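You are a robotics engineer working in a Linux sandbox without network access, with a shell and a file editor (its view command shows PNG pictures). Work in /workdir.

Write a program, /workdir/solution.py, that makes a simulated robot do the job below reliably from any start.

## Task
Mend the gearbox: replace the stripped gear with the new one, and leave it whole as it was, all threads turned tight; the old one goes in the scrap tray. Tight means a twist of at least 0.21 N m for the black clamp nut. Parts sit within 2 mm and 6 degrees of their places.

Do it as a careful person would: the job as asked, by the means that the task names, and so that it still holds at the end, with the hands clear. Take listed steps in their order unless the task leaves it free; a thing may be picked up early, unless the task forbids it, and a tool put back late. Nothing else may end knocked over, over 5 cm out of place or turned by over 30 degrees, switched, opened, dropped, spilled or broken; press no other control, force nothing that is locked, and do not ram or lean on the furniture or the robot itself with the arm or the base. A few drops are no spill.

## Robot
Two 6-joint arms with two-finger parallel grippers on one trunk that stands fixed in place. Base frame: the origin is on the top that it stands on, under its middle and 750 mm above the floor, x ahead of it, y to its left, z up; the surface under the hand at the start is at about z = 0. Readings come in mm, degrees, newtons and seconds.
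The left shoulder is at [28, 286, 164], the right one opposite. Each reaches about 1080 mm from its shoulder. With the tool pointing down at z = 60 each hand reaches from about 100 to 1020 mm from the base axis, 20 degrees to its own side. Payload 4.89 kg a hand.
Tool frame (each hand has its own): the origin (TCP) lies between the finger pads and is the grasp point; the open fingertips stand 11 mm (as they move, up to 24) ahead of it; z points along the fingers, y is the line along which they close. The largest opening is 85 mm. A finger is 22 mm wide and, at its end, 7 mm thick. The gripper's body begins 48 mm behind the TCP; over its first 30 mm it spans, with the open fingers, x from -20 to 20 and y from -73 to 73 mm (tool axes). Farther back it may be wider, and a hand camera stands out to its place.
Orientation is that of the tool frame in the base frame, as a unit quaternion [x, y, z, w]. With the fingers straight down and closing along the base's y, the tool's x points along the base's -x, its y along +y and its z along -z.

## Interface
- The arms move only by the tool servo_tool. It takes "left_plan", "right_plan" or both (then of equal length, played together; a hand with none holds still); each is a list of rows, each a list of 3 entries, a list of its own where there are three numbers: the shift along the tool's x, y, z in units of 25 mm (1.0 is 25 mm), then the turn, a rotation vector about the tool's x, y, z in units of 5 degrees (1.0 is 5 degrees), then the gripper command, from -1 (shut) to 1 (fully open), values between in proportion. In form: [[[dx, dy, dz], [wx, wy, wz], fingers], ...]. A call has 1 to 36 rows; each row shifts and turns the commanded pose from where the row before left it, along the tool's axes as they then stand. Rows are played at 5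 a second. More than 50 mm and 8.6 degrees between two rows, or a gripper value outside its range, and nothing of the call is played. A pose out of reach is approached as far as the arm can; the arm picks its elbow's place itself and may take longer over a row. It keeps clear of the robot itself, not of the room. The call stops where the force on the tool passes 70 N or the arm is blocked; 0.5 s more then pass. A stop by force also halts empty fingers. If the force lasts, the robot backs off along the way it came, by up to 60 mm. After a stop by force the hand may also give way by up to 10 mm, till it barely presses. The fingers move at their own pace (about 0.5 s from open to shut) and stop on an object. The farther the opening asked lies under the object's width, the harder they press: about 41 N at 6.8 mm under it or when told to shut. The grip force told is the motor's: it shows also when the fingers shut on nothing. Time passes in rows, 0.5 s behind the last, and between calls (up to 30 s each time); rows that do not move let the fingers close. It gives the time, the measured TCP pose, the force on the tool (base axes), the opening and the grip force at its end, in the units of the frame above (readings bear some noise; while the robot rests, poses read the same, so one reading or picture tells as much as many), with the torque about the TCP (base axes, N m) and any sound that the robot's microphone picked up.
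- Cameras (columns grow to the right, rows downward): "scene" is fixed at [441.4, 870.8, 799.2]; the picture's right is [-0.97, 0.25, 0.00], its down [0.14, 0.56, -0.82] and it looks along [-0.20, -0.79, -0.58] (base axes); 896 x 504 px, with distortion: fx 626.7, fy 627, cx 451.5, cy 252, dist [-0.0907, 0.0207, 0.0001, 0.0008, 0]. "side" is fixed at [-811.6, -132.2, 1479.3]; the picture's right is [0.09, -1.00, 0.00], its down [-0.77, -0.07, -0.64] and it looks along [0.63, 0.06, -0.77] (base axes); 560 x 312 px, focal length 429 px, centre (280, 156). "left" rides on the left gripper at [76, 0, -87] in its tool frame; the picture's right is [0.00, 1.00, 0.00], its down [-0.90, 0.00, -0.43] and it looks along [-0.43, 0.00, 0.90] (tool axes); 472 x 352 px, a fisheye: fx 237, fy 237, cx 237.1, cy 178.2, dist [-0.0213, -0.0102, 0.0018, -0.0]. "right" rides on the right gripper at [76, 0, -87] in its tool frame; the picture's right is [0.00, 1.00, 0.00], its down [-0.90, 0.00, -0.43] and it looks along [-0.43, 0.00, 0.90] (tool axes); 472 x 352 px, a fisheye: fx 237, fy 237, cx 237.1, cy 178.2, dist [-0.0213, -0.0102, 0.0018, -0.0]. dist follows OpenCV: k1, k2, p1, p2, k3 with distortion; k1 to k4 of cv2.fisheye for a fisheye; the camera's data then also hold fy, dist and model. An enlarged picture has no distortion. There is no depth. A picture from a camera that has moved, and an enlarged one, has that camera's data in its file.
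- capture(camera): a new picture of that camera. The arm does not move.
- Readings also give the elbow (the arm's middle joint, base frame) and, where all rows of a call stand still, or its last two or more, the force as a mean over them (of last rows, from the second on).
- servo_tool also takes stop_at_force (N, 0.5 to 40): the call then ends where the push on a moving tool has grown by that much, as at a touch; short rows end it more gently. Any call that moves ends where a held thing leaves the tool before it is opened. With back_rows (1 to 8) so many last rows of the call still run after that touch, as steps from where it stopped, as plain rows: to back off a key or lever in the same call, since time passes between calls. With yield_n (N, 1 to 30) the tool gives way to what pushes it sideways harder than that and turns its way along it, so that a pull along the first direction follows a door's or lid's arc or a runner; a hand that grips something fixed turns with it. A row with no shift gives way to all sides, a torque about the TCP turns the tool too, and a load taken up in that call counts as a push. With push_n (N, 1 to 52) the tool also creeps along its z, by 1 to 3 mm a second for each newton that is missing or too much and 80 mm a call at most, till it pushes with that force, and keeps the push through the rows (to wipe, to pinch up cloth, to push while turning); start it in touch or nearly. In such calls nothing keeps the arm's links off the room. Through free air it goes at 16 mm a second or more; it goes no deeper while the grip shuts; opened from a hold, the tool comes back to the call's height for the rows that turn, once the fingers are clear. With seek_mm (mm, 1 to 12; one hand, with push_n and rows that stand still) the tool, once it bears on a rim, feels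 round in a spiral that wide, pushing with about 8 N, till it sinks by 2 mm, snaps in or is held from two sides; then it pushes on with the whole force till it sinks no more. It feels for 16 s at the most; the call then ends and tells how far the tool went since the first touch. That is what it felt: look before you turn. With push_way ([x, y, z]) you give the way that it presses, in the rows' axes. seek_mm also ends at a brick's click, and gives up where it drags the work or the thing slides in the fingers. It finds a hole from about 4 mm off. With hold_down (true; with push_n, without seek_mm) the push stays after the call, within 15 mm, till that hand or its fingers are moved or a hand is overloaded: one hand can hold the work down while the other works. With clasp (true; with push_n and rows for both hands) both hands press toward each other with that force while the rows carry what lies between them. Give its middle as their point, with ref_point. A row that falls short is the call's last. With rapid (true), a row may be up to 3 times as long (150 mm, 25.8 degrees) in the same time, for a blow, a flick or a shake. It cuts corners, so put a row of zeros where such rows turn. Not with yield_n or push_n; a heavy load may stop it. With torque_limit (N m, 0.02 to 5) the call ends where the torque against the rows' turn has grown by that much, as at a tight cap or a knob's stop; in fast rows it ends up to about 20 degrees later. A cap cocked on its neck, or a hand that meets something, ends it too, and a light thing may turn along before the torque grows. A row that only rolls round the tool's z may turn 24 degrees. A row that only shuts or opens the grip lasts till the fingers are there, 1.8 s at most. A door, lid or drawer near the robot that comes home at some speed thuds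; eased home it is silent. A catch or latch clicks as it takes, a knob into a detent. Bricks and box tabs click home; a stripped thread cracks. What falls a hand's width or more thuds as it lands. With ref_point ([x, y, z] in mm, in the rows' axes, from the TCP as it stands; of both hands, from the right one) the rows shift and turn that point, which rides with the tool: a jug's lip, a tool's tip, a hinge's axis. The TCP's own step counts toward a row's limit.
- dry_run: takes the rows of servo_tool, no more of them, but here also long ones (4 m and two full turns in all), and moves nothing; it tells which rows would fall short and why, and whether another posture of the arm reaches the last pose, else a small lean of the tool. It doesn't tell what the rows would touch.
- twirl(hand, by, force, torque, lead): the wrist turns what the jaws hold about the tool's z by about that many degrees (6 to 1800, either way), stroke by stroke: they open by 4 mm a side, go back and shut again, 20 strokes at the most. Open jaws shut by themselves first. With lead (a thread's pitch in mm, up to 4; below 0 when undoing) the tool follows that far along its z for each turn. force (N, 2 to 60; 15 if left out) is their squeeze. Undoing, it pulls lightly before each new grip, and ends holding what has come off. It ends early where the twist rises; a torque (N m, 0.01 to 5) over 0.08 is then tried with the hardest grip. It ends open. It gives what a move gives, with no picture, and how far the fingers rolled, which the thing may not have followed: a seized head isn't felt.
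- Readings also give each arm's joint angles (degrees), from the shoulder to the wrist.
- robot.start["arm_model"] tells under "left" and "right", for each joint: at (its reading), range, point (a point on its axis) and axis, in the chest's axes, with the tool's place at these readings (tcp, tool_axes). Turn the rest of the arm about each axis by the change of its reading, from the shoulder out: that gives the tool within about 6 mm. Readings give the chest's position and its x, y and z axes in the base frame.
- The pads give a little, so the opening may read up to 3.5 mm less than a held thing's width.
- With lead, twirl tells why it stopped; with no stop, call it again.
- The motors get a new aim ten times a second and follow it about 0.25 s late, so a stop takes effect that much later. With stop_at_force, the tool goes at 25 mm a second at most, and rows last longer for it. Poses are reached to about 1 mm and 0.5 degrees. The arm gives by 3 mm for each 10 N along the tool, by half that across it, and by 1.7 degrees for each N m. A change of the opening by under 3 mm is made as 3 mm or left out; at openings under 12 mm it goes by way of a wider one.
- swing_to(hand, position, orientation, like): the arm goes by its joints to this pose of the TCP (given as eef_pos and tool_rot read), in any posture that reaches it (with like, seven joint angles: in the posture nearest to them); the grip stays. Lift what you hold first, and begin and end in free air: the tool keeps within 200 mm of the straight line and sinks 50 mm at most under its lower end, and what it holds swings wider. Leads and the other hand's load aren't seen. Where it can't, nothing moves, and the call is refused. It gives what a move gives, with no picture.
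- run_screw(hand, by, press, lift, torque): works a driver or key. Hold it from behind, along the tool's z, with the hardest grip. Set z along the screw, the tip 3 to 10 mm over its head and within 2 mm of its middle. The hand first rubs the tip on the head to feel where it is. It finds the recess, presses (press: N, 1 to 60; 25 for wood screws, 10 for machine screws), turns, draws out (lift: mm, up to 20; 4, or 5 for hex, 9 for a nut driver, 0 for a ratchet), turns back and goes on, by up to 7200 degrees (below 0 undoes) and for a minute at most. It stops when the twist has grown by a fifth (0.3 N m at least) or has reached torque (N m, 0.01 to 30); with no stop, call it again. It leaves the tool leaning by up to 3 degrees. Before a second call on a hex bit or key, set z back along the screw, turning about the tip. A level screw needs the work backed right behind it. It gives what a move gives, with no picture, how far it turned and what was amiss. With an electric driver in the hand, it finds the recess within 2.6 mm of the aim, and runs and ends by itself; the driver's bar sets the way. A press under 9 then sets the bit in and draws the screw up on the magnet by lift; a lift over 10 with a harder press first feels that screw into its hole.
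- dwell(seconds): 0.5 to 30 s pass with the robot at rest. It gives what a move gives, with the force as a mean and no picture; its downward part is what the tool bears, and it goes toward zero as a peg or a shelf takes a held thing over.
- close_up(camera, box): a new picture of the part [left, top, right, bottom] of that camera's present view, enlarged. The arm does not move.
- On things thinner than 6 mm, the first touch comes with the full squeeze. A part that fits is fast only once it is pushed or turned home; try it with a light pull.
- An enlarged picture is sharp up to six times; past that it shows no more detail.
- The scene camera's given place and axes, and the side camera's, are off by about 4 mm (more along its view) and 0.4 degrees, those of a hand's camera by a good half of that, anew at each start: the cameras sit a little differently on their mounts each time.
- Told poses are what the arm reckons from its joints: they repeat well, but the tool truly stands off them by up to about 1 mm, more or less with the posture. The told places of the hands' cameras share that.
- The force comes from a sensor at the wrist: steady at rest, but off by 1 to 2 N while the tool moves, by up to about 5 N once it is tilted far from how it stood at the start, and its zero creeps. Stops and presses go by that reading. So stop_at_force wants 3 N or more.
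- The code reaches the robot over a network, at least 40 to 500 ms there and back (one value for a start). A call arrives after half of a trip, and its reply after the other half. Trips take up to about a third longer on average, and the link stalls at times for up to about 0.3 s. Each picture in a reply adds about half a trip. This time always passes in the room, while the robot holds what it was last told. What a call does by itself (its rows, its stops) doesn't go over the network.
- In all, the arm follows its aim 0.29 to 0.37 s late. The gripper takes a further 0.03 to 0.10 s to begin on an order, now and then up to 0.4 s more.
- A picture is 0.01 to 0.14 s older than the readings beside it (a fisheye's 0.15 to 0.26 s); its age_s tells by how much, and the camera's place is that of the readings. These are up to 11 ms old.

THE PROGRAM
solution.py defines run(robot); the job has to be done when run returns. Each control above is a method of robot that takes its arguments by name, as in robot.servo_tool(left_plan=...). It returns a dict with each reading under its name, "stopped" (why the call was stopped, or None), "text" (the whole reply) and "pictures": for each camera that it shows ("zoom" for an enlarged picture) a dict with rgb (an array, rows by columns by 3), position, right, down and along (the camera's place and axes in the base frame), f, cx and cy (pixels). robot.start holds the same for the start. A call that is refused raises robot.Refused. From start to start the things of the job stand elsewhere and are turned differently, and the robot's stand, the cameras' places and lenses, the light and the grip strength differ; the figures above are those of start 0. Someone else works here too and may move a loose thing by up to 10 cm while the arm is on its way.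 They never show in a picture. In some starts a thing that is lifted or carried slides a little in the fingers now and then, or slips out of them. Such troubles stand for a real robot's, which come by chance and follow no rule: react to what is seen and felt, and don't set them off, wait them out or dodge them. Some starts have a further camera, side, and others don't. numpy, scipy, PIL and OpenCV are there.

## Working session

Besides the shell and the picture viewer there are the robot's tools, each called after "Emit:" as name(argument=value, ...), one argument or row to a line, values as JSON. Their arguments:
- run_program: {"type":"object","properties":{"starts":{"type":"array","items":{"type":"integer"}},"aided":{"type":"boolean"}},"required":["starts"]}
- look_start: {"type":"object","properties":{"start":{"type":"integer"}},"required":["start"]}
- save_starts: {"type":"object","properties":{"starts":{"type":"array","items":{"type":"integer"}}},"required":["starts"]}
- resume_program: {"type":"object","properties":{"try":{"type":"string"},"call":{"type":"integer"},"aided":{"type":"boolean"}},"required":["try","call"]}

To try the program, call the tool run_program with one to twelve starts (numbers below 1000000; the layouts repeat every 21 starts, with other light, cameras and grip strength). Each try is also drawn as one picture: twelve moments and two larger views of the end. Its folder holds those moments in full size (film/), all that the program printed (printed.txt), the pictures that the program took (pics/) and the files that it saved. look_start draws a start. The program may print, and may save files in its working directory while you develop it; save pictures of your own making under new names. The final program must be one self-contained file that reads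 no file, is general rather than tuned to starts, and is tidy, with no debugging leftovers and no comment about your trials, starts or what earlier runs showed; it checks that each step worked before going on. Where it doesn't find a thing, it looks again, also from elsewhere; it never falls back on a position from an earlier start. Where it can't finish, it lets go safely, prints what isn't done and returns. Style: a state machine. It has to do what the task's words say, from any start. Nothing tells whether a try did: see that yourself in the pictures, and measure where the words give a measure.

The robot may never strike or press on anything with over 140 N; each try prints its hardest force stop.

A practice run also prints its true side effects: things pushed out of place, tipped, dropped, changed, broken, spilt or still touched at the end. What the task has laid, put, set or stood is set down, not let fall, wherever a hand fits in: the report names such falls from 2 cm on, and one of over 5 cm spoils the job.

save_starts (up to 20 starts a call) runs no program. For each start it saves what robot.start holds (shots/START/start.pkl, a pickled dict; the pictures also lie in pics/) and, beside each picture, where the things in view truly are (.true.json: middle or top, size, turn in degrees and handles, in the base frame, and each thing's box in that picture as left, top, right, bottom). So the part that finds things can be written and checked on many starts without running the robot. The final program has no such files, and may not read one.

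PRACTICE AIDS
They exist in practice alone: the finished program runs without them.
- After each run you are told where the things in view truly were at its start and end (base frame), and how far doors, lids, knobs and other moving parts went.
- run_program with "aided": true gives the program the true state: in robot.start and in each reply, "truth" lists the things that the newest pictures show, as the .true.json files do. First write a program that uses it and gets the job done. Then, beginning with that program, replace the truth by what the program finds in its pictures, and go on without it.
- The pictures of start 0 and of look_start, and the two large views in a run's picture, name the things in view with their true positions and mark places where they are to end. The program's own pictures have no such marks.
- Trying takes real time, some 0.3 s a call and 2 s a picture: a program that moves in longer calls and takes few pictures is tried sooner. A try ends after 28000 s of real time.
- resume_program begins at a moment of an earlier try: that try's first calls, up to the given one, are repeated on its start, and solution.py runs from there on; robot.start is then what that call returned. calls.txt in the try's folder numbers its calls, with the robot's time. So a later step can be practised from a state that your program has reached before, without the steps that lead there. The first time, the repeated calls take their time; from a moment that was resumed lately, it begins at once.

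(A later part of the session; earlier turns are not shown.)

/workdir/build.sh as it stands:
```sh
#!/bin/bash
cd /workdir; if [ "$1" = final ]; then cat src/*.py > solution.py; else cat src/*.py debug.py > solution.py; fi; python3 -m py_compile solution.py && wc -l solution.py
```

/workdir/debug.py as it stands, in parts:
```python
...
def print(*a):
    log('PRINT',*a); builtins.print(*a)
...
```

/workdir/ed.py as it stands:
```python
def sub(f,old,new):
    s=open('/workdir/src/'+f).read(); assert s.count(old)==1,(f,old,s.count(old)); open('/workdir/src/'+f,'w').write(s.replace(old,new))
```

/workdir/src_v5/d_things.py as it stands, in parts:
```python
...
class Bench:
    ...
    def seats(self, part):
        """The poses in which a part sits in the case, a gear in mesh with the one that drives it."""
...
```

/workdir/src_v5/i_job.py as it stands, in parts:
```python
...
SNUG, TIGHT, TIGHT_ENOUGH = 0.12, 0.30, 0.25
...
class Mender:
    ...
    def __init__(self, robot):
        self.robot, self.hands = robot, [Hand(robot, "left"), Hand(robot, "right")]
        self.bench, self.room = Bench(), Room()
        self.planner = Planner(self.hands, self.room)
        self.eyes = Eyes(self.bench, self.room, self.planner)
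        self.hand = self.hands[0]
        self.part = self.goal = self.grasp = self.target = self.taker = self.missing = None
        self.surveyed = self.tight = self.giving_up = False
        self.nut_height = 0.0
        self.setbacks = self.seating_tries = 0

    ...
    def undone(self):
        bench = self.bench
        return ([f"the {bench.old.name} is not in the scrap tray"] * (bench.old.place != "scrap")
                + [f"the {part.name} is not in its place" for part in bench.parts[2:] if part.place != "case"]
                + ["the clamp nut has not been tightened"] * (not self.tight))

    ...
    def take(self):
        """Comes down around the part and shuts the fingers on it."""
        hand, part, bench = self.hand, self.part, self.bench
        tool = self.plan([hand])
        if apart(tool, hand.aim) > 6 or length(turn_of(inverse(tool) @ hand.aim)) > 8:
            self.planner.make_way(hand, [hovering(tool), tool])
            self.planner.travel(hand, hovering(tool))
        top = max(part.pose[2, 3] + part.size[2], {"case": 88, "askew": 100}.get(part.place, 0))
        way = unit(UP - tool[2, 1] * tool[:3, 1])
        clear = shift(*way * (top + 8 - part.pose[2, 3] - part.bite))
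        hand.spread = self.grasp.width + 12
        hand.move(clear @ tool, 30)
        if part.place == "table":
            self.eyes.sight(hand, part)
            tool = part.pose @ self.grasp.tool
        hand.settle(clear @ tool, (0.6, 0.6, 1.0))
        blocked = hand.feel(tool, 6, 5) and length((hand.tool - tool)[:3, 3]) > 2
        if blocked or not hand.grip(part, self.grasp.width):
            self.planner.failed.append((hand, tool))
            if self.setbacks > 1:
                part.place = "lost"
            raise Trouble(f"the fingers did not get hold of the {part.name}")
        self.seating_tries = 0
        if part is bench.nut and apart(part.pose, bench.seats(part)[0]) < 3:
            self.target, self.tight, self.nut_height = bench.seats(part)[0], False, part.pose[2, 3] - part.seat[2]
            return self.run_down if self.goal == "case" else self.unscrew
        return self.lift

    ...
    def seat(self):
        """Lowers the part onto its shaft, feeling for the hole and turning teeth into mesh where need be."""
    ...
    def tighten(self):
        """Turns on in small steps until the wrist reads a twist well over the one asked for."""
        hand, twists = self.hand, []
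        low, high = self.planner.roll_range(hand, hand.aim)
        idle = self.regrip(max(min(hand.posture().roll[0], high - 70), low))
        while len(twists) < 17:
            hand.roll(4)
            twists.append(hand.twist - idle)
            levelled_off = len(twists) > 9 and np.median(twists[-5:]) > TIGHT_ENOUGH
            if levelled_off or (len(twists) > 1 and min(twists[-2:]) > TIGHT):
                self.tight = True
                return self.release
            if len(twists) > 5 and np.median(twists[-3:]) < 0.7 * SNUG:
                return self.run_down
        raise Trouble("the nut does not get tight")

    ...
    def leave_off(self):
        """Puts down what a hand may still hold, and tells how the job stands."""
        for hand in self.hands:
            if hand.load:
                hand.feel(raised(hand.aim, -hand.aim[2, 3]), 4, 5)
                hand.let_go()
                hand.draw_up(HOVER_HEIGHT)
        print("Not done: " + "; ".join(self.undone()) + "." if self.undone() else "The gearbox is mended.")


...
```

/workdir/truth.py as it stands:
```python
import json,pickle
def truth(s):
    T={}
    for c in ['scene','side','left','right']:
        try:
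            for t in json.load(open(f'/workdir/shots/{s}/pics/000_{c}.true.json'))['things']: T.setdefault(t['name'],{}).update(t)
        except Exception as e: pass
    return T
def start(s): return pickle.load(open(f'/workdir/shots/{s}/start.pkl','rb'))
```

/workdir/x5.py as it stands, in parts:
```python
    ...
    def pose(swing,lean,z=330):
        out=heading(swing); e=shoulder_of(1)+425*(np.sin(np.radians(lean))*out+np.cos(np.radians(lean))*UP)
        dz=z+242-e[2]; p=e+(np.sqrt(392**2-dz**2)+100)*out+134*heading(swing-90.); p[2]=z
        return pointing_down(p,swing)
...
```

Emit:
run_program(
  starts=[300,301,302,303,304,305,306,307,308,309,310,311],
  aided=false,
)

```text
start 300: the program ran to its end; ended at 779 s after 385 calls; force stops 0; side effects: none; picture: runs/029_start300/film.png
truly, at the start (base frame, mm): gearbox case middle [153.0, 11.0, 45.0], turned -59.0 degrees; brass pinion middle [124.0, 59.0, 59.0], turned -59.0 degrees; new gear middle [241.0, 251.0, 14.0], turned -94.0 degrees; orange output gear middle [170.0, -16.0, 82.0], turned -59.0 degrees; clear gearbox cover middle [153.0, 11.0, 84.0], turned -59.0 degrees; black clamp nut middle [145.0, 25.0, 93.0], turned -59.0 degrees; stripped gear middle [145.0, 25.0, 64.0], turned -59.0 degrees; gears scrap top [216.0, -292.0, 4.0], turned -70.0 degrees; gearbox leaflet middle [452.0, -87.0, 133.0], turned -88.0 degrees
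truly, at the end (base frame, mm): gearbox case middle [149.0, 7.0, 45.0], turned -58.0 degrees; brass pinion middle [120.0, 55.0, 59.0], turned -57.0 degrees; new gear middle [141.0, 21.0, 64.0], turned -59.0 degrees; orange output gear middle [166.0, -20.0, 82.0], turned 32.0 degrees; clear gearbox cover middle [149.0, 7.0, 84.0], turned -58.0 degrees; black clamp nut middle [141.0, 21.0, 93.0], turned -9.0 degrees; stripped gear middle [207.0, -325.0, 14.0], turned -131.0 degrees; gears scrap top [216.0, -292.0, 4.0], turned -70.0 degrees
The gearbox is mended.

start 301: the program ran to its end; ended at 731 s after 354 calls; force stops 0; side effects: none; picture: runs/029_start301/film.png
truly, at the start (base frame, mm): gearbox case middle [188.0, -148.0, 45.0], turned -47.0 degrees; brass pinion middle [149.0, -107.0, 59.0], turned -47.0 degrees; new gear middle [216.0, 191.0, 14.0], turned -106.0 degrees; orange output gear middle [210.0, -171.0, 82.0], turned -47.0 degrees; clear gearbox cover middle [188.0, -148.0, 84.0], turned -47.0 degrees; black clamp nut middle [177.0, -136.0, 93.0], turned -47.0 degrees; stripped gear middle [177.0, -136.0, 64.0], turned -47.0 degrees; gears scrap top [211.0, -351.0, 4.0], turned -78.0 degrees; gearbox leaflet middle [470.0, -79.0, 133.0], turned -104.0 degrees; green plug middle [332.0, -596.0, 11.0], turned 180.0 degrees; green plug middle [376.0, -596.0, 11.0], turned -180.0 degrees; red plug middle [294.0, -598.0, 10.0], turned -180.0 degrees; red plug middle [250.0, -598.0, 10.0], turned -180.0 degrees; blue plug middle [212.0, -598.0, 9.0], turned -180.0 degrees; green lead middle [354.0, -698.0, 7.0]; blue plug middle [168.0, -598.0, 9.0], turned 180.0 degrees
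truly, at the end (base frame, mm): gearbox case middle [187.0, -147.0, 45.0], turned -47.0 degrees; brass pinion middle [149.0, -107.0, 59.0], turned -47.0 degrees; new gear middle [176.0, -136.0, 64.0], turned -137.0 degrees; orange output gear middle [209.0, -171.0, 82.0], turned -47.0 degrees; clear gearbox cover middle [188.0, -148.0, 84.0], turned -47.0 degrees; black clamp nut middle [176.0, -136.0, 93.0], turned -169.0 degrees; stripped gear middle [215.0, -327.0, 14.0], turned -17.0 degrees; gears scrap top [211.0, -351.0, 4.0], turned -78.0 degrees
take: the cover is not where it was expected
The gearbox is mended.

start 302: the program ran to its end; ended at 654 s after 331 calls; force stops 0; side effects: none; picture: runs/029_start302/film.png
truly, at the start (base frame, mm): gearbox case middle [207.0, -180.0, 45.0], turned -90.0 degrees; brass pinion middle [207.0, -124.0, 59.0], turned -90.0 degrees; new gear middle [209.0, 219.0, 14.0], turned -102.0 degrees; orange output gear middle [207.0, -212.0, 82.0], turned -90.0 degrees; clear gearbox cover middle [207.0, -180.0, 84.0], turned -90.0 degrees; black clamp nut middle [207.0, -164.0, 93.0], turned -90.0 degrees; stripped gear middle [207.0, -164.0, 64.0], turned -90.0 degrees; gears scrap top [246.0, -381.0, 4.0], turned -60.0 degrees; gearbox leaflet middle [472.0, -130.0, 133.0], turned -93.0 degrees; green plug middle [376.0, -646.0, 11.0], turned -180.0 degrees; green plug middle [332.0, -646.0, 11.0], turned 180.0 degrees; red plug middle [294.0, -648.0, 10.0], turned -180.0 degrees; green lead middle [354.0, -748.0, 7.0]; red plug middle [250.0, -648.0, 10.0], turned -180.0 degrees; blue plug middle [212.0, -648.0, 9.0], turned -180.0 degrees; red lead middle [272.0, -749.0, 7.0]
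truly, at the end (base frame, mm): gearbox case middle [207.0, -180.0, 45.0], turned -90.0 degrees; brass pinion middle [206.0, -124.0, 59.0], turned -90.0 degrees; new gear middle [207.0, -164.0, 64.0], turned -180.0 degrees; orange output gear middle [207.0, -212.0, 82.0], turned -89.0 degrees; clear gearbox cover middle [206.0, -180.0, 84.0], turned -89.0 degrees; black clamp nut middle [207.0, -164.0, 93.0], turned -32.0 degrees; stripped gear middle [246.0, -383.0, 14.0], turned -61.0 degrees; gears scrap top [246.0, -381.0, 4.0], turned -60.0 degrees
The gearbox is mended.

start 303: the program ran to its end; ended at 705 s after 388 calls; force stops 0; side effects: none; picture: runs/029_start303/film.png
truly, at the start (base frame, mm): gearbox case middle [138.0, -3.0, 45.0], turned -90.0 degrees; brass pinion middle [138.0, 53.0, 59.0], turned -90.0 degrees; new gear middle [205.0, 193.0, 14.0], turned -80.0 degrees; orange output gear middle [138.0, -35.0, 82.0], turned -90.0 degrees; clear gearbox cover middle [138.0, -3.0, 84.0], turned -90.0 degrees; black clamp nut middle [138.0, 13.0, 93.0], turned -90.0 degrees; stripped gear middle [138.0, 13.0, 64.0], turned -90.0 degrees; gears scrap top [230.0, -293.0, 4.0], turned -77.0 degrees; gearbox leaflet middle [484.0, -29.0, 133.0], turned -71.0 degrees; green plug middle [376.0, -546.0, 11.0], turned -180.0 degrees; green plug middle [332.0, -546.0, 11.0], turned 180.0 degrees
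truly, at the end (base frame, mm): gearbox case middle [137.0, -5.0, 45.0], turned -90.0 degrees; brass pinion middle [137.0, 51.0, 59.0], turned -90.0 degrees; new gear middle [137.0, 11.0, 64.0], turned -90.0 degrees; orange output gear middle [137.0, -37.0, 82.0], turned -90.0 degrees; clear gearbox cover middle [137.0, -5.0, 84.0], turned -90.0 degrees; black clamp nut middle [137.0, 11.0, 93.0], turned -154.0 degrees; stripped gear middle [226.0, -301.0, 14.0], turned -76.0 degrees; gears scrap top [230.0, -293.0, 4.0], turned -77.0 degrees
take: the output gear is not where it was expected
The gearbox is mended.

start 304: the program ran to its end; ended at 733 s after 382 calls; force stops 0; side effects: none; picture: runs/029_start304/film.png
truly, at the start (base frame, mm): gearbox case middle [208.0, -298.0, 45.0], turned -54.0 degrees; brass pinion middle [174.0, -253.0, 59.0], turned -54.0 degrees; new gear middle [233.0, -20.0, 14.0], turned -93.0 degrees; orange output gear middle [227.0, -324.0, 82.0], turned -54.0 degrees; clear gearbox cover middle [208.0, -298.0, 84.0], turned -54.0 degrees; black clamp nut middle [198.0, -286.0, 93.0], turned -54.0 degrees; stripped gear middle [198.0, -286.0, 64.0], turned -54.0 degrees; gears scrap top [198.0, -607.0, 4.0], turned -110.0 degrees; gearbox leaflet middle [482.0, -312.0, 133.0], turned -72.0 degrees; spares tray middle [237.0, -21.0, 21.0], turned -93.0 degrees; scrap tray middle [198.0, -607.0, 26.0], turned -110.0 degrees
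truly, at the end (base frame, mm): gearbox case middle [207.0, -297.0, 45.0], turned -54.0 degrees; brass pinion middle [174.0, -252.0, 59.0], turned -54.0 degrees; new gear middle [197.0, -284.0, 64.0], turned -53.0 degrees; orange output gear middle [226.0, -323.0, 82.0], turned 36.0 degrees; clear gearbox cover middle [207.0, -297.0, 84.0], turned -54.0 degrees; black clamp nut middle [197.0, -284.0, 93.0], turned -180.0 degrees; stripped gear middle [192.0, -616.0, 14.0], turned -170.0 degrees; gears scrap top [198.0, -607.0, 4.0], turned -110.0 degrees
The gearbox is mended.

start 305: the program ran to its end; ended at 740 s after 459 calls; force stops 0; side effects: none; picture: runs/029_start305/film.png
truly, at the start (base frame, mm): gearbox case middle [119.0, -156.0, 45.0], turned -19.0 degrees; brass pinion middle [66.0, -138.0, 59.0], turned -19.0 degrees; new gear middle [201.0, 186.0, 14.0], turned -99.0 degrees; orange output gear middle [149.0, -167.0, 82.0], turned -19.0 degrees; clear gearbox cover middle [119.0, -156.0, 84.0], turned -19.0 degrees; black clamp nut middle [104.0, -151.0, 93.0], turned -19.0 degrees; stripped gear middle [104.0, -151.0, 64.0], turned -19.0 degrees; gears scrap top [198.0, -381.0, 4.0], turned -94.0 degrees; gearbox leaflet middle [427.0, -112.0, 133.0], turned -86.0 degrees; green plug middle [376.0, -596.0, 11.0], turned -180.0 degrees; green plug middle [332.0, -596.0, 11.0], turned 180.0 degrees; green lead middle [354.0, -698.0, 7.0]; red plug middle [294.0, -598.0, 10.0], turned -180.0 degrees; red plug middle [250.0, -598.0, 10.0], turned -180.0 degrees
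truly, at the end (base frame, mm): gearbox case middle [118.0, -154.0, 45.0], turned -20.0 degrees; brass pinion middle [66.0, -135.0, 59.0], turned -20.0 degrees; new gear middle [103.0, -148.0, 64.0], turned -110.0 degrees; orange output gear middle [149.0, -165.0, 82.0], turned 70.0 degrees; clear gearbox cover middle [119.0, -154.0, 84.0], turned -19.0 degrees; black clamp nut middle [103.0, -148.0, 93.0], turned -10.0 degrees; stripped gear middle [174.0, -372.0, 14.0], turned -9.0 degrees; gears scrap top [198.0, -381.0, 4.0], turned -94.0 degrees
The gearbox is mended.

start 306: the program ran to its end; ended at 1026 s after 504 calls; force stops 0; side effects: none; picture: runs/029_start306/film.png
truly, at the start (base frame, mm): gearbox case middle [214.0, 450.0, 45.0], turned 97.0 degrees; brass pinion middle [221.0, 395.0, 59.0], turned 97.0 degrees; new gear middle [93.0, 162.0, 14.0], turned 84.0 degrees; orange output gear middle [210.0, 482.0, 82.0], turned 97.0 degrees; clear gearbox cover middle [214.0, 450.0, 84.0], turned 97.0 degrees; black clamp nut middle [216.0, 435.0, 93.0], turned 97.0 degrees; stripped gear middle [216.0, 435.0, 64.0], turned 97.0 degrees; gears scrap top [88.0, 740.0, 4.0], turned 112.0 degrees
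truly, at the end (base frame, mm): gearbox case middle [214.0, 448.0, 45.0], turned 97.0 degrees; brass pinion middle [221.0, 393.0, 59.0], turned 97.0 degrees; new gear middle [215.0, 432.0, 64.0], turned -172.0 degrees; orange output gear middle [210.0, 480.0, 82.0], turned 97.0 degrees; clear gearbox cover middle [214.0, 448.0, 84.0], turned 97.0 degrees; black clamp nut middle [216.0, 432.0, 93.0], turned 154.0 degrees; stripped gear middle [106.0, 727.0, 14.0], turned 172.0 degrees; gears scrap top [88.0, 740.0, 4.0], turned 112.0 degrees
take: the stripped gear is not where it was expected
take: the cover is not where it was expected
The gearbox is mended.

start 307: the program ran to its end; ended at 728 s after 334 calls; force stops 0; side effects: none; picture: runs/029_start307/film.png
truly, at the start (base frame, mm): gearbox case middle [246.0, -289.0, 45.0], turned -97.0 degrees; brass pinion middle [253.0, -233.0, 59.0], turned -97.0 degrees; new gear middle [214.0, -92.0, 14.0], turned -86.0 degrees; orange output gear middle [242.0, -321.0, 82.0], turned -97.0 degrees; clear gearbox cover middle [246.0, -289.0, 84.0], turned -97.0 degrees; black clamp nut middle [248.0, -273.0, 93.0], turned -97.0 degrees; stripped gear middle [248.0, -273.0, 64.0], turned -97.0 degrees; gears scrap top [231.0, -629.0, 4.0], turned -113.0 degrees; gearbox leaflet middle [470.0, -330.0, 133.0], turned -97.0 degrees; spares tray middle [218.0, -92.0, 21.0], turned -86.0 degrees; scrap tray middle [231.0, -629.0, 26.0], turned -113.0 degrees
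truly, at the end (base frame, mm): gearbox case middle [246.0, -288.0, 45.0], turned -97.0 degrees; brass pinion middle [253.0, -232.0, 59.0], turned -96.0 degrees; new gear middle [248.0, -272.0, 64.0], turned -97.0 degrees; orange output gear middle [242.0, -320.0, 82.0], turned -97.0 degrees; clear gearbox cover middle [246.0, -288.0, 84.0], turned -97.0 degrees; black clamp nut middle [248.0, -272.0, 93.0], turned 79.0 degrees; stripped gear middle [227.0, -602.0, 14.0], turned 7.0 degrees; gears scrap top [231.0, -629.0, 4.0], turned -113.0 degrees
The gearbox is mended.

start 308: the program ran to its end; ended at 708 s after 374 calls; force stops 0; side effects: none; picture: runs/029_start308/film.png
truly, at the start (base frame, mm): gearbox case middle [187.0, 28.0, 45.0], turned -65.0 degrees; brass pinion middle [163.0, 79.0, 59.0], turned -65.0 degrees; new gear middle [213.0, 289.0, 14.0], turned -65.0 degrees; orange output gear middle [200.0, -1.0, 82.0], turned -65.0 degrees; clear gearbox cover middle [187.0, 28.0, 84.0], turned -65.0 degrees; black clamp nut middle [180.0, 42.0, 93.0], turned -65.0 degrees; stripped gear middle [180.0, 42.0, 64.0], turned -65.0 degrees; gears scrap top [201.0, -312.0, 4.0], turned -82.0 degrees; gearbox leaflet middle [483.0, 45.0, 133.0], turned -73.0 degrees
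truly, at the end (base frame, mm): gearbox case middle [185.0, 26.0, 45.0], turned -65.0 degrees; brass pinion middle [161.0, 77.0, 59.0], turned -65.0 degrees; new gear middle [178.0, 41.0, 64.0], turned -65.0 degrees; orange output gear middle [199.0, -3.0, 82.0], turned -154.0 degrees; clear gearbox cover middle [186.0, 26.0, 84.0], turned -65.0 degrees; black clamp nut middle [178.0, 41.0, 93.0], turned 52.0 degrees; stripped gear middle [201.0, -312.0, 14.0], turned -83.0 degrees; gears scrap top [201.0, -312.0, 4.0], turned -82.0 degrees
take: the clamp nut is not where it was expected
The gearbox is mended.

start 309: the program ran to its end; ended at 703 s after 362 calls; force stops 0; side effects: none; picture: runs/029_start309/film.png
truly, at the start (base frame, mm): gearbox case middle [153.0, -49.0, 45.0], turned -60.0 degrees; brass pinion middle [124.0, -1.0, 59.0], turned -60.0 degrees; new gear middle [201.0, 214.0, 14.0], turned -76.0 degrees; orange output gear middle [169.0, -77.0, 82.0], turned -60.0 degrees; clear gearbox cover middle [153.0, -49.0, 84.0], turned -60.0 degrees; black clamp nut middle [145.0, -36.0, 93.0], turned -60.0 degrees; stripped gear middle [145.0, -36.0, 64.0], turned -60.0 degrees; gears scrap top [236.0, -285.0, 4.0], turned -69.0 degrees; gearbox leaflet middle [414.0, 90.0, 133.0], turned -91.0 degrees; green plug middle [376.0, -547.0, 11.0], turned -180.0 degrees; green plug middle [332.0, -547.0, 11.0], turned 180.0 degrees; green lead middle [354.0, -649.0, 7.0]; red plug middle [294.0, -548.0, 10.0], turned 180.0 degrees; red plug middle [250.0, -548.0, 10.0], turned -180.0 degrees
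truly, at the end (base frame, mm): gearbox case middle [151.0, -51.0, 45.0], turned -59.0 degrees; brass pinion middle [123.0, -3.0, 59.0], turned -59.0 degrees; new gear middle [143.0, -37.0, 64.0], turned 31.0 degrees; orange output gear middle [168.0, -78.0, 82.0], turned -49.0 degrees; clear gearbox cover middle [152.0, -51.0, 84.0], turned -59.0 degrees; black clamp nut middle [143.0, -37.0, 93.0], turned -154.0 degrees; stripped gear middle [235.0, -286.0, 14.0], turned -69.0 degrees; gears scrap top [236.0, -285.0, 4.0], turned -69.0 degrees
The gearbox is mended.

start 310: the program ran to its end; ended at 654 s after 307 calls; force stops 0; side effects: none; picture: runs/029_start310/film.png
truly, at the start (base frame, mm): gearbox case middle [198.0, 55.0, 45.0], turned -69.0 degrees; brass pinion middle [178.0, 107.0, 59.0], turned -69.0 degrees; new gear middle [215.0, 321.0, 14.0], turned -68.0 degrees; orange output gear middle [210.0, 25.0, 82.0], turned -69.0 degrees; clear gearbox cover middle [198.0, 55.0, 84.0], turned -69.0 degrees; black clamp nut middle [192.0, 70.0, 93.0], turned -69.0 degrees; stripped gear middle [192.0, 70.0, 64.0], turned -69.0 degrees; gears scrap top [226.0, -281.0, 4.0], turned -96.0 degrees; gearbox leaflet middle [469.0, -62.0, 133.0], turned -78.0 degrees
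truly, at the end (base frame, mm): gearbox case middle [197.0, 54.0, 45.0], turned -69.0 degrees; brass pinion middle [177.0, 106.0, 59.0], turned -69.0 degrees; new gear middle [192.0, 69.0, 64.0], turned -69.0 degrees; orange output gear middle [209.0, 24.0, 82.0], turned -69.0 degrees; clear gearbox cover middle [198.0, 54.0, 84.0], turned -69.0 degrees; black clamp nut middle [192.0, 69.0, 93.0], turned -104.0 degrees; stripped gear middle [222.0, -284.0, 14.0], turned -95.0 degrees; gears scrap top [226.0, -281.0, 4.0], turned -96.0 degrees
The gearbox is mended.

start 311: the program ran to its end; ended at 603 s after 291 calls; force stops 0; side effects: none; picture: runs/029_start311/film.png
truly, at the start (base frame, mm): gearbox case middle [475.0, 190.0, 45.0], turned 79.0 degrees; brass pinion middle [465.0, 135.0, 59.0], turned 79.0 degrees; new gear middle [388.0, -149.0, 14.0], turned 88.0 degrees; orange output gear middle [481.0, 221.0, 82.0], turned 79.0 degrees; clear gearbox cover middle [475.0, 190.0, 84.0], turned 79.0 degrees; black clamp nut middle [472.0, 174.0, 93.0], turned 79.0 degrees; stripped gear middle [472.0, 174.0, 64.0], turned 79.0 degrees; gears scrap top [393.0, 406.0, 4.0], turned 62.0 degrees; scrap tray middle [393.0, 406.0, 26.0], turned 62.0 degrees; spares tray middle [384.0, -148.0, 21.0], turned 88.0 degrees; gearbox leaflet middle [181.0, 19.0, 133.0], turned 87.0 degrees; red plug middle [350.0, 648.0, 10.0], turned 0.0 degrees; red plug middle [306.0, 648.0, 10.0], turned 0.0 degrees; blue plug middle [388.0, 648.0, 9.0], turned 0.0 degrees; green plug middle [268.0, 646.0, 11.0], turned 0.0 degrees; blue plug middle [432.0, 648.0, 9.0], turned 0.0 degrees
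truly, at the end (base frame, mm): gearbox case middle [475.0, 190.0, 45.0], turned 79.0 degrees; brass pinion middle [464.0, 135.0, 59.0], turned 79.0 degrees; new gear middle [472.0, 174.0, 64.0], turned -11.0 degrees; orange output gear middle [481.0, 222.0, 82.0], turned 169.0 degrees; clear gearbox cover middle [476.0, 190.0, 84.0], turned 79.0 degrees; black clamp nut middle [472.0, 174.0, 93.0], turned -5.0 degrees; stripped gear middle [395.0, 414.0, 14.0], turned 121.0 degrees; gears scrap top [393.0, 406.0, 4.0], turned 62.0 degrees
The gearbox is mended.
```

View /workdir/runs/029_start306/film.png

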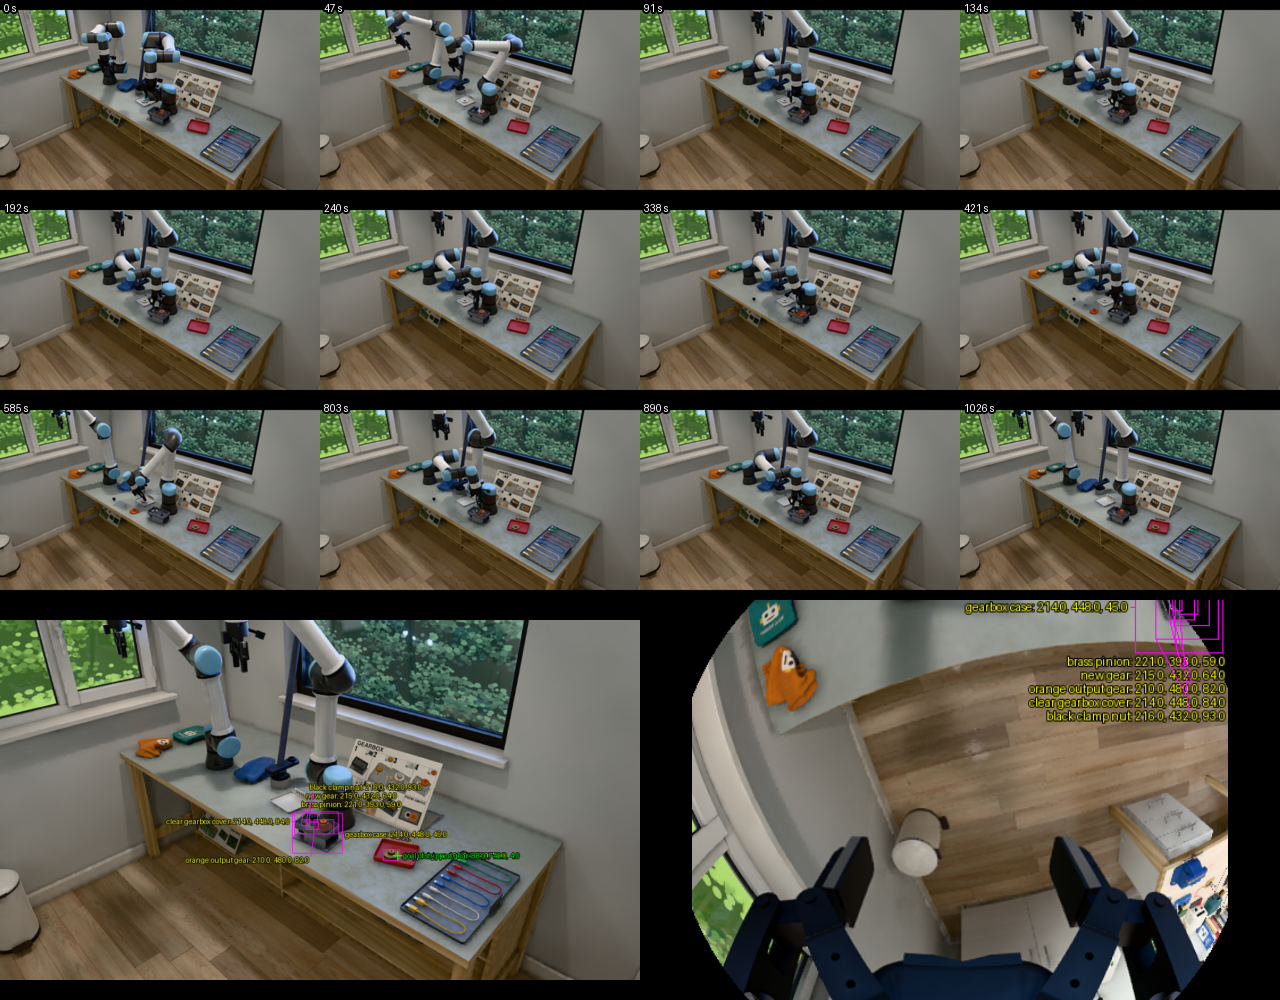

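```bash
cd /workdir; ls runs/029_start306 | head; tail -22 runs/029_start306/calls.txt | cut -c1-220
```

```text
calls.txt
film
film.png
pics
printed.txt
solution.py
483 982.6 s servo_tool
484 984.6 s servo_tool
485 986.1 s servo_tool
486 987.7 s servo_tool
487 989.3 s servo_tool
488 990.7 s servo_tool
489 992.0 s servo_tool
490 993.2 s servo_tool
491 994.4 s servo_tool
492 995.7 s servo_tool
493 996.9 s servo_tool
494 998.1 s servo_tool
495 999.4 s servo_tool
496 1000.6 s servo_tool
497 1002.0 s servo_tool
498 1003.7 s servo_tool
499 1005.3 s servo_tool
500 1005.8 s close_up
501 1007.5 s close_up
502 1015.3 s dry_run
503 1017.6 s dry_run
504 1025.8 s servo_tool
```

```bash
cd /workdir && grep -n "self.tight\|\.tight" src/*.py debug.py mock.py && python3 - <<'EOF'
from ed import sub
sub('i_job.py','''        self.surveyed = self.tight = self.giving_up = False
        self.nut_height = 0.0
''','''        self.surveyed = self.giving_up = False
        self.nut_height = self.nut_twist = 0.0
''')
sub('i_job.py','''* (not self.tight))''','''* (self.nut_twist < TIGHT_ENOUGH))''')
sub('i_job.py','''            self.target, self.tight, self.nut_height = bench.seats(part)[0], False, part.pose[2, 3] - part.seat[2]
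''','''            self.target, self.nut_twist, self.nut_height = bench.seats(part)[0], 0.0, part.pose[2, 3] - part.seat[2]
''')
sub('i_job.py','''            levelled_off = len(twists) > 9 and np.median(twists[-5:]) > TIGHT_ENOUGH
            if levelled_off or (len(twists) > 1 and min(twists[-2:]) > TIGHT):
                self.tight = True
''','''            held = min(twists[-2:]) if len(twists) > 1 else 0.0
            levelled = np.median(twists[-5:]) if len(twists) > 9 else 0.0
            if held > TIGHT or levelled > TIGHT_ENOUGH:
                self.nut_twist = max(held, levelled)
''')
sub('i_job.py','''        print("Not done: " + "; ".join(self.undone()) + "." if self.undone() else "The gearbox is mended.")
''','''        if self.undone():
            print(f"Not done: {'; '.join(self.undone())}.")
        else:
            print(f"The gearbox is mended; its nut was turned to {self.nut_twist:.2f} N m.")
''')
EOF
./build.sh && OMP_NUM_THREADS=1 timeout 500 python3 mock.py 3 2>&1 | tail -3 | cut -c1-200; grep -n "mended" mock.py debug.py
```

```text
src/i_job.py:19:        self.surveyed = self.tight = self.giving_up = False
src/i_job.py:120:                + ["the clamp nut has not been tightened"] * (not self.tight))
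src/i_job.py:224:            self.target, self.tight, self.nut_height = bench.seats(part)[0], False, part.pose[2, 3] - part.seat[2]
src/i_job.py:451:                return self.tighten
src/i_job.py:465:                self.tight = True
mock.py:94:    print(n,'OK' if m.tight else 'FAIL','t%.0f n%d cpu%.0f'%(r.t,r.n,time.time()-t),m.room.back,*r.mins.values(),' '.join(out),flush=True)
2116 solution.py
    print(n,'OK' if m.tight else 'FAIL','t%.0f n%d cpu%.0f'%(r.t,r.n,time.time()-t),m.room.back,*r.mins.values(),' '.join(out),flush=True)
                    ^^^^^^^
AttributeError: 'Mender' object has no attribute 'tight'. Did you mean: 'height'?
```

```bash
cd /workdir && sed -i 's/if m.tight else/if m.nut_twist else/' mock.py && OMP_NUM_THREADS=1 timeout 500 python3 mock.py 3 2>&1 | tail -3 | cut -c1-200; ./build.sh
```

```text
3 OK t463 n224 cpu37 -190.0 34 29 164 48 15 cla:l>(250,-220) cov:l>(530,280) out:l>(270,0) str:l>s new:r15>c out:l>c cov:l>c cla:l>c
2116 solution.py
```

Emit:
run_program(
  starts=[312,313,314,315,316,317,318,319,320,325,326,328],
  aided=true,
)

```text
start 312: the program ran to its end; ended at 646 s after 378 calls; force stops 0; side effects: none; picture: runs/030_start312/film.png
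truly, at the start (base frame, mm): gearbox case middle [174.0, 8.0, 45.0], turned -84.0 degrees; brass pinion middle [169.0, 64.0, 59.0], turned -84.0 degrees; new gear middle [237.0, 217.0, 14.0], turned -67.0 degrees; orange output gear middle [177.0, -24.0, 82.0], turned -84.0 degrees; clear gearbox cover middle [174.0, 8.0, 84.0], turned -84.0 degrees; black clamp nut middle [173.0, 24.0, 93.0], turned -84.0 degrees; stripped gear middle [173.0, 24.0, 64.0], turned -84.0 degrees; gears scrap top [235.0, -299.0, 4.0], turned -84.0 degrees; gearbox leaflet middle [482.0, 61.0, 133.0], turned -79.0 degrees; spares tray middle [241.0, 219.0, 21.0], turned -67.0 degrees
truly, at the end (base frame, mm): gearbox case middle [173.0, 7.0, 45.0], turned -84.0 degrees; brass pinion middle [167.0, 63.0, 59.0], turned -84.0 degrees; new gear middle [172.0, 23.0, 64.0], turned -84.0 degrees; orange output gear middle [177.0, -25.0, 82.0], turned -85.0 degrees; clear gearbox cover middle [174.0, 7.0, 84.0], turned -84.0 degrees; black clamp nut middle [171.0, 23.0, 93.0], turned -45.0 degrees; stripped gear middle [230.0, -296.0, 14.0], turned -84.0 degrees; gears scrap top [235.0, -299.0, 4.0], turned -84.0 degrees
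take: the output gear is not where it was expected
The gearbox is mended; its nut was turned to 0.40 N m.

start 313: the program ran to its end; ended at 620 s after 307 calls; force stops 0; side effects: none; picture: runs/030_start313/film.png
truly, at the start (base frame, mm): gearbox case middle [197.0, 3.0, 45.0], turned -107.0 degrees; brass pinion middle [213.0, 57.0, 59.0], turned -107.0 degrees; new gear middle [206.0, 229.0, 14.0], turned -107.0 degrees; orange output gear middle [188.0, -27.0, 82.0], turned -107.0 degrees; clear gearbox cover middle [197.0, 3.0, 84.0], turned -107.0 degrees; black clamp nut middle [202.0, 18.0, 93.0], turned -107.0 degrees; stripped gear middle [202.0, 18.0, 64.0], turned -107.0 degrees; gears scrap top [222.0, -291.0, 4.0], turned -87.0 degrees; gearbox leaflet middle [472.0, 109.0, 133.0], turned -93.0 degrees; spares tray middle [209.0, 227.0, 21.0], turned -107.0 degrees
truly, at the end (base frame, mm): gearbox case middle [197.0, 2.0, 45.0], turned -107.0 degrees; brass pinion middle [213.0, 56.0, 59.0], turned -108.0 degrees; new gear middle [202.0, 18.0, 64.0], turned -107.0 degrees; orange output gear middle [187.0, -28.0, 82.0], turned 163.0 degrees; clear gearbox cover middle [196.0, 3.0, 84.0], turned -107.0 degrees; black clamp nut middle [202.0, 18.0, 93.0], turned 35.0 degrees; stripped gear middle [222.0, -286.0, 14.0], turned -90.0 degrees; gears scrap top [222.0, -291.0, 4.0], turned -87.0 degrees
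The gearbox is mended; its nut was turned to 0.33 N m.

start 314: the program ran to its end; ended at 618 s after 334 calls; force stops 0; side effects: none; picture: runs/030_start314/film.png
truly, at the start (base frame, mm): gearbox case middle [251.0, 20.0, 45.0], turned -98.0 degrees; brass pinion middle [258.0, 76.0, 59.0], turned -98.0 degrees; new gear middle [214.0, 240.0, 14.0], turned -70.0 degrees; orange output gear middle [246.0, -11.0, 82.0], turned -98.0 degrees; clear gearbox cover middle [251.0, 20.0, 84.0], turned -98.0 degrees; black clamp nut middle [253.0, 36.0, 93.0], turned -98.0 degrees; stripped gear middle [253.0, 36.0, 64.0], turned -98.0 degrees; gears scrap top [208.0, -291.0, 4.0], turned -73.0 degrees; gearbox leaflet middle [437.0, 66.0, 133.0], turned -87.0 degrees
truly, at the end (base frame, mm): gearbox case middle [249.0, 20.0, 45.0], turned -98.0 degrees; brass pinion middle [257.0, 75.0, 59.0], turned -99.0 degrees; new gear middle [251.0, 36.0, 64.0], turned -97.0 degrees; orange output gear middle [245.0, -12.0, 82.0], turned 72.0 degrees; clear gearbox cover middle [249.0, 20.0, 84.0], turned -97.0 degrees; black clamp nut middle [252.0, 36.0, 93.0], turned 33.0 degrees; stripped gear middle [203.0, -292.0, 14.0], turned 108.0 degrees; gears scrap top [208.0, -291.0, 4.0], turned -73.0 degrees
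The gearbox is mended; its nut was turned to 0.31 N m.

start 315: the program ran to its end; ended at 675 s after 416 calls; force stops 0; side effects: none; picture: runs/030_start315/film.png
truly, at the start (base frame, mm): gearbox case middle [142.0, -8.0, 45.0], turned -72.0 degrees; brass pinion middle [125.0, 45.0, 59.0], turned -72.0 degrees; new gear middle [237.0, 250.0, 14.0], turned -83.0 degrees; orange output gear middle [152.0, -38.0, 82.0], turned -72.0 degrees; clear gearbox cover middle [142.0, -8.0, 84.0], turned -72.0 degrees; black clamp nut middle [137.0, 7.0, 93.0], turned -72.0 degrees; stripped gear middle [137.0, 7.0, 64.0], turned -72.0 degrees; gears scrap top [212.0, -373.0, 4.0], turned -73.0 degrees; gearbox leaflet middle [468.0, -89.0, 133.0], turned -99.0 degrees; green plug middle [376.0, -596.0, 11.0], turned -180.0 degrees; spares tray middle [241.0, 251.0, 21.0], turned -83.0 degrees; green plug middle [332.0, -596.0, 11.0], turned 180.0 degrees
truly, at the end (base frame, mm): gearbox case middle [141.0, -7.0, 45.0], turned -71.0 degrees; brass pinion middle [123.0, 46.0, 59.0], turned -71.0 degrees; new gear middle [136.0, 8.0, 64.0], turned -72.0 degrees; orange output gear middle [151.0, -37.0, 82.0], turned -82.0 degrees; clear gearbox cover middle [141.0, -7.0, 84.0], turned -72.0 degrees; black clamp nut middle [136.0, 8.0, 93.0], turned -154.0 degrees; stripped gear middle [212.0, -382.0, 14.0], turned -12.0 degrees; gears scrap top [212.0, -373.0, 4.0], turned -73.0 degrees
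The gearbox is mended; its nut was turned to 0.35 N m.

start 316: the program ran to its end; ended at 596 s after 307 calls; force stops 0; side effects: none; picture: runs/030_start316/film.png
truly, at the start (base frame, mm): gearbox case middle [199.0, 56.0, 45.0], turned -116.0 degrees; brass pinion middle [224.0, 106.0, 59.0], turned -116.0 degrees; new gear middle [206.0, 311.0, 14.0], turned -89.0 degrees; orange output gear middle [185.0, 27.0, 82.0], turned -116.0 degrees; clear gearbox cover middle [199.0, 56.0, 84.0], turned -116.0 degrees; black clamp nut middle [206.0, 70.0, 93.0], turned -116.0 degrees; stripped gear middle [206.0, 70.0, 64.0], turned -116.0 degrees; gears scrap top [230.0, -295.0, 4.0], turned -64.0 degrees; gearbox leaflet middle [435.0, 66.0, 133.0], turned -91.0 degrees
truly, at the end (base frame, mm): gearbox case middle [199.0, 55.0, 45.0], turned -116.0 degrees; brass pinion middle [223.0, 105.0, 59.0], turned -116.0 degrees; new gear middle [206.0, 69.0, 64.0], turned -116.0 degrees; orange output gear middle [184.0, 26.0, 82.0], turned -116.0 degrees; clear gearbox cover middle [198.0, 55.0, 84.0], turned -116.0 degrees; black clamp nut middle [206.0, 69.0, 93.0], turned -124.0 degrees; stripped gear middle [230.0, -274.0, 14.0], turned -123.0 degrees; gears scrap top [230.0, -295.0, 4.0], turned -64.0 degrees
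The gearbox is mended; its nut was turned to 0.37 N m.

start 317: the program ran to its end; ended at 670 s after 316 calls; force stops 0; side effects: none; picture: runs/030_start317/film.png
truly, at the start (base frame, mm): gearbox case middle [208.0, 21.0, 45.0], turned -73.0 degrees; brass pinion middle [192.0, 75.0, 59.0], turned -73.0 degrees; new gear middle [207.0, 235.0, 14.0], turned -108.0 degrees; orange output gear middle [218.0, -9.0, 82.0], turned -73.0 degrees; clear gearbox cover middle [208.0, 21.0, 84.0], turned -73.0 degrees; black clamp nut middle [203.0, 36.0, 93.0], turned -73.0 degrees; stripped gear middle [203.0, 36.0, 64.0], turned -73.0 degrees; gears scrap top [203.0, -343.0, 4.0], turned -94.0 degrees; gearbox leaflet middle [470.0, 9.0, 133.0], turned -85.0 degrees
truly, at the end (base frame, mm): gearbox case middle [208.0, 21.0, 45.0], turned -73.0 degrees; brass pinion middle [191.0, 74.0, 59.0], turned -72.0 degrees; new gear middle [203.0, 36.0, 64.0], turned -163.0 degrees; orange output gear middle [217.0, -10.0, 82.0], turned -73.0 degrees; clear gearbox cover middle [207.0, 21.0, 84.0], turned -72.0 degrees; black clamp nut middle [203.0, 36.0, 93.0], turned 134.0 degrees; stripped gear middle [209.0, -326.0, 14.0], turned -96.0 degrees; gears scrap top [203.0, -343.0, 4.0], turned -94.0 degrees
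The gearbox is mended; its nut was turned to 0.32 N m.

start 318: the program ran to its end; ended at 934 s after 449 calls; force stops 0; side effects: none; picture: runs/030_start318/film.png
truly, at the start (base frame, mm): gearbox case middle [153.0, -75.0, 45.0], turned -86.0 degrees; brass pinion middle [149.0, -19.0, 59.0], turned -86.0 degrees; new gear middle [205.0, 223.0, 14.0], turned -124.0 degrees; orange output gear middle [156.0, -107.0, 82.0], turned -86.0 degrees; clear gearbox cover middle [153.0, -75.0, 84.0], turned -86.0 degrees; black clamp nut middle [152.0, -59.0, 93.0], turned -86.0 degrees; stripped gear middle [152.0, -59.0, 64.0], turned -86.0 degrees; gears scrap top [198.0, -375.0, 4.0], turned -96.0 degrees; gearbox leaflet middle [468.0, -100.0, 133.0], turned -77.0 degrees; green plug middle [376.0, -646.0, 11.0], turned -180.0 degrees; green plug middle [332.0, -646.0, 11.0], turned 180.0 degrees; red plug middle [294.0, -648.0, 10.0], turned -180.0 degrees; scrap tray middle [198.0, -375.0, 26.0], turned -96.0 degrees; red plug middle [250.0, -648.0, 10.0], turned -180.0 degrees; spares tray middle [209.0, 221.0, 21.0], turned -124.0 degrees
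truly, at the end (base frame, mm): gearbox case middle [151.0, -72.0, 45.0], turned -86.0 degrees; brass pinion middle [147.0, -16.0, 59.0], turned -86.0 degrees; new gear middle [150.0, -56.0, 64.0], turned -86.0 degrees; orange output gear middle [154.0, -104.0, 82.0], turned -86.0 degrees; clear gearbox cover middle [151.0, -72.0, 84.0], turned -85.0 degrees; black clamp nut middle [150.0, -56.0, 93.0], turned -29.0 degrees; stripped gear middle [188.0, -372.0, 14.0], turned -96.0 degrees; gears scrap top [198.0, -375.0, 4.0], turned -96.0 degrees
aim: the cover slipped out of the fingers
lift: the cover slipped out of the fingers
The gearbox is mended; its nut was turned to 0.31 N m.

start 319: the program ran to its end; ended at 606 s after 363 calls; force stops 0; side effects: none; picture: runs/030_start319/film.png
truly, at the start (base frame, mm): gearbox case middle [178.0, 22.0, 45.0], turned -39.0 degrees; new gear middle [294.0, 294.0, 14.0], turned -85.0 degrees; orange output gear middle [203.0, 2.0, 82.0], turned -39.0 degrees; clear gearbox cover middle [178.0, 22.0, 84.0], turned -39.0 degrees; black clamp nut middle [166.0, 32.0, 93.0], turned -39.0 degrees; stripped gear middle [166.0, 32.0, 64.0], turned -39.0 degrees; gears scrap top [242.0, -329.0, 4.0], turned -65.0 degrees; gearbox leaflet middle [463.0, -37.0, 133.0], turned -89.0 degrees; scrap tray middle [242.0, -329.0, 26.0], turned -65.0 degrees
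truly, at the end (base frame, mm): gearbox case middle [173.0, 17.0, 45.0], turned -36.0 degrees; brass pinion middle [128.0, 50.0, 59.0], turned -36.0 degrees; new gear middle [160.0, 27.0, 64.0], turned -126.0 degrees; orange output gear middle [199.0, -1.0, 82.0], turned -126.0 degrees; clear gearbox cover middle [173.0, 17.0, 84.0], turned -36.0 degrees; black clamp nut middle [160.0, 27.0, 93.0], turned -55.0 degrees; stripped gear middle [237.0, -331.0, 14.0], turned -4.0 degrees; gears scrap top [242.0, -329.0, 4.0], turned -65.0 degrees
The gearbox is mended; its nut was turned to 0.31 N m.

start 320: the program ran to its end; ended at 641 s after 321 calls; force stops 0; side effects: none; picture: runs/030_start320/film.png
truly, at the start (base frame, mm): gearbox case middle [193.0, -38.0, 45.0], turned -108.0 degrees; brass pinion middle [210.0, 15.0, 59.0], turned -108.0 degrees; new gear middle [217.0, 178.0, 14.0], turned -89.0 degrees; orange output gear middle [183.0, -69.0, 82.0], turned -108.0 degrees; clear gearbox cover middle [193.0, -38.0, 84.0], turned -108.0 degrees; black clamp nut middle [198.0, -23.0, 93.0], turned -108.0 degrees; stripped gear middle [198.0, -23.0, 64.0], turned -108.0 degrees; gears scrap top [212.0, -426.0, 4.0], turned -77.0 degrees; gearbox leaflet middle [445.0, -159.0, 133.0], turned -91.0 degrees; green plug middle [376.0, -646.0, 11.0], turned -180.0 degrees; green plug middle [332.0, -646.0, 11.0], turned 180.0 degrees; red plug middle [294.0, -648.0, 10.0], turned -180.0 degrees; green lead middle [354.0, -748.0, 7.0]; red plug middle [250.0, -648.0, 10.0], turned -180.0 degrees
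truly, at the end (base frame, mm): gearbox case middle [192.0, -39.0, 45.0], turned -108.0 degrees; brass pinion middle [209.0, 14.0, 59.0], turned -108.0 degrees; new gear middle [197.0, -23.0, 64.0], turned -108.0 degrees; orange output gear middle [183.0, -69.0, 82.0], turned -108.0 degrees; clear gearbox cover middle [192.0, -39.0, 84.0], turned -107.0 degrees; black clamp nut middle [197.0, -24.0, 93.0], turned -136.0 degrees; stripped gear middle [217.0, -411.0, 14.0], turned 163.0 degrees; gears scrap top [212.0, -426.0, 4.0], turned -77.0 degrees
The gearbox is mended; its nut was turned to 0.32 N m.

start 325: the program ran to its end; ended at 1125 s after 467 calls; force stops 0; side effects: none; picture: runs/030_start325/film.png
truly, at the start (base frame, mm): gearbox case middle [208.0, -298.0, 45.0], turned -54.0 degrees; brass pinion middle [174.0, -253.0, 59.0], turned -54.0 degrees; new gear middle [233.0, -20.0, 14.0], turned -93.0 degrees; orange output gear middle [227.0, -324.0, 82.0], turned -54.0 degrees; clear gearbox cover middle [208.0, -298.0, 84.0], turned -54.0 degrees; black clamp nut middle [198.0, -285.0, 93.0], turned -54.0 degrees; stripped gear middle [198.0, -285.0, 64.0], turned -54.0 degrees; gears scrap top [198.0, -607.0, 4.0], turned -110.0 degrees; gearbox leaflet middle [482.0, -312.0, 133.0], turned -72.0 degrees; spares tray middle [237.0, -21.0, 21.0], turned -93.0 degrees; scrap tray middle [198.0, -607.0, 26.0], turned -110.0 degrees
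truly, at the end (base frame, mm): gearbox case middle [207.0, -297.0, 45.0], turned -54.0 degrees; brass pinion middle [174.0, -252.0, 59.0], turned -54.0 degrees; new gear middle [198.0, -284.0, 64.0], turned -53.0 degrees; orange output gear middle [226.0, -323.0, 82.0], turned 36.0 degrees; clear gearbox cover middle [207.0, -298.0, 84.0], turned -54.0 degrees; black clamp nut middle [197.0, -284.0, 93.0], turned -136.0 degrees; stripped gear middle [200.0, -608.0, 14.0], turned -170.0 degrees; gears scrap top [198.0, -607.0, 4.0], turned -110.0 degrees
lift: the cover slipped out of the fingers
search: the right arm found no free way
search: the right arm found no free way
search: the right arm found no free way
search: the right arm found no free way
The gearbox is mended; its nut was turned to 0.31 N m.

start 326: the program ran to its end; ended at 717 s after 456 calls; force stops 0; side effects: none; picture: runs/030_start326/film.png
truly, at the start (base frame, mm): gearbox case middle [119.0, -156.0, 45.0], turned -19.0 degrees; brass pinion middle [66.0, -138.0, 59.0], turned -19.0 degrees; new gear middle [201.0, 186.0, 14.0], turned -99.0 degrees; orange output gear middle [149.0, -167.0, 82.0], turned -19.0 degrees; clear gearbox cover middle [119.0, -156.0, 84.0], turned -19.0 degrees; black clamp nut middle [104.0, -151.0, 93.0], turned -19.0 degrees; stripped gear middle [104.0, -151.0, 64.0], turned -19.0 degrees; gears scrap top [198.0, -381.0, 4.0], turned -94.0 degrees; gearbox leaflet middle [427.0, -112.0, 133.0], turned -86.0 degrees; green plug middle [376.0, -596.0, 11.0], turned -180.0 degrees; green plug middle [332.0, -596.0, 11.0], turned 180.0 degrees; red plug middle [294.0, -598.0, 10.0], turned -180.0 degrees; green lead middle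 [354.0, -698.0, 7.0]; red plug middle [250.0, -598.0, 10.0], turned -180.0 degrees; red lead middle [272.0, -699.0, 7.0]; blue plug middle [212.0, -598.0, 9.0], turned -180.0 degrees
truly, at the end (base frame, mm): gearbox case middle [118.0, -154.0, 45.0], turned -20.0 degrees; brass pinion middle [65.0, -135.0, 59.0], turned -20.0 degrees; new gear middle [103.0, -148.0, 64.0], turned -110.0 degrees; orange output gear middle [148.0, -165.0, 82.0], turned -110.0 degrees; clear gearbox cover middle [118.0, -154.0, 84.0], turned -20.0 degrees; black clamp nut middle [103.0, -149.0, 93.0], turned -11.0 degrees; stripped gear middle [208.0, -360.0, 14.0], turned 26.0 degrees; gears scrap top [198.0, -381.0, 4.0], turned -94.0 degrees
The gearbox is mended; its nut was turned to 0.36 N m.

start 328: the program ran to its end; ended at 806 s after 344 calls; force stops 0; side effects: none; picture: runs/030_start328/film.png
truly, at the start (base frame, mm): gearbox case middle [246.0, -289.0, 45.0], turned -97.0 degrees; brass pinion middle [253.0, -233.0, 59.0], turned -97.0 degrees; new gear middle [214.0, -92.0, 14.0], turned -86.0 degrees; orange output gear middle [242.0, -321.0, 82.0], turned -97.0 degrees; clear gearbox cover middle [246.0, -289.0, 84.0], turned -97.0 degrees; black clamp nut middle [248.0, -273.0, 93.0], turned -97.0 degrees; stripped gear middle [248.0, -273.0, 64.0], turned -97.0 degrees; gears scrap top [231.0, -629.0, 4.0], turned -113.0 degrees; gearbox leaflet middle [470.0, -330.0, 133.0], turned -97.0 degrees; spares tray middle [218.0, -92.0, 21.0], turned -86.0 degrees
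truly, at the end (base frame, mm): gearbox case middle [245.0, -288.0, 45.0], turned -97.0 degrees; brass pinion middle [252.0, -232.0, 59.0], turned -97.0 degrees; new gear middle [247.0, -272.0, 64.0], turned -97.0 degrees; orange output gear middle [242.0, -320.0, 82.0], turned -97.0 degrees; clear gearbox cover middle [246.0, -288.0, 84.0], turned -97.0 degrees; black clamp nut middle [247.0, -272.0, 93.0], turned 51.0 degrees; stripped gear middle [238.0, -651.0, 14.0], turned -115.0 degrees; gears scrap top [231.0, -629.0, 4.0], turned -113.0 degrees
The gearbox is mended; its nut was turned to 0.31 N m.
```

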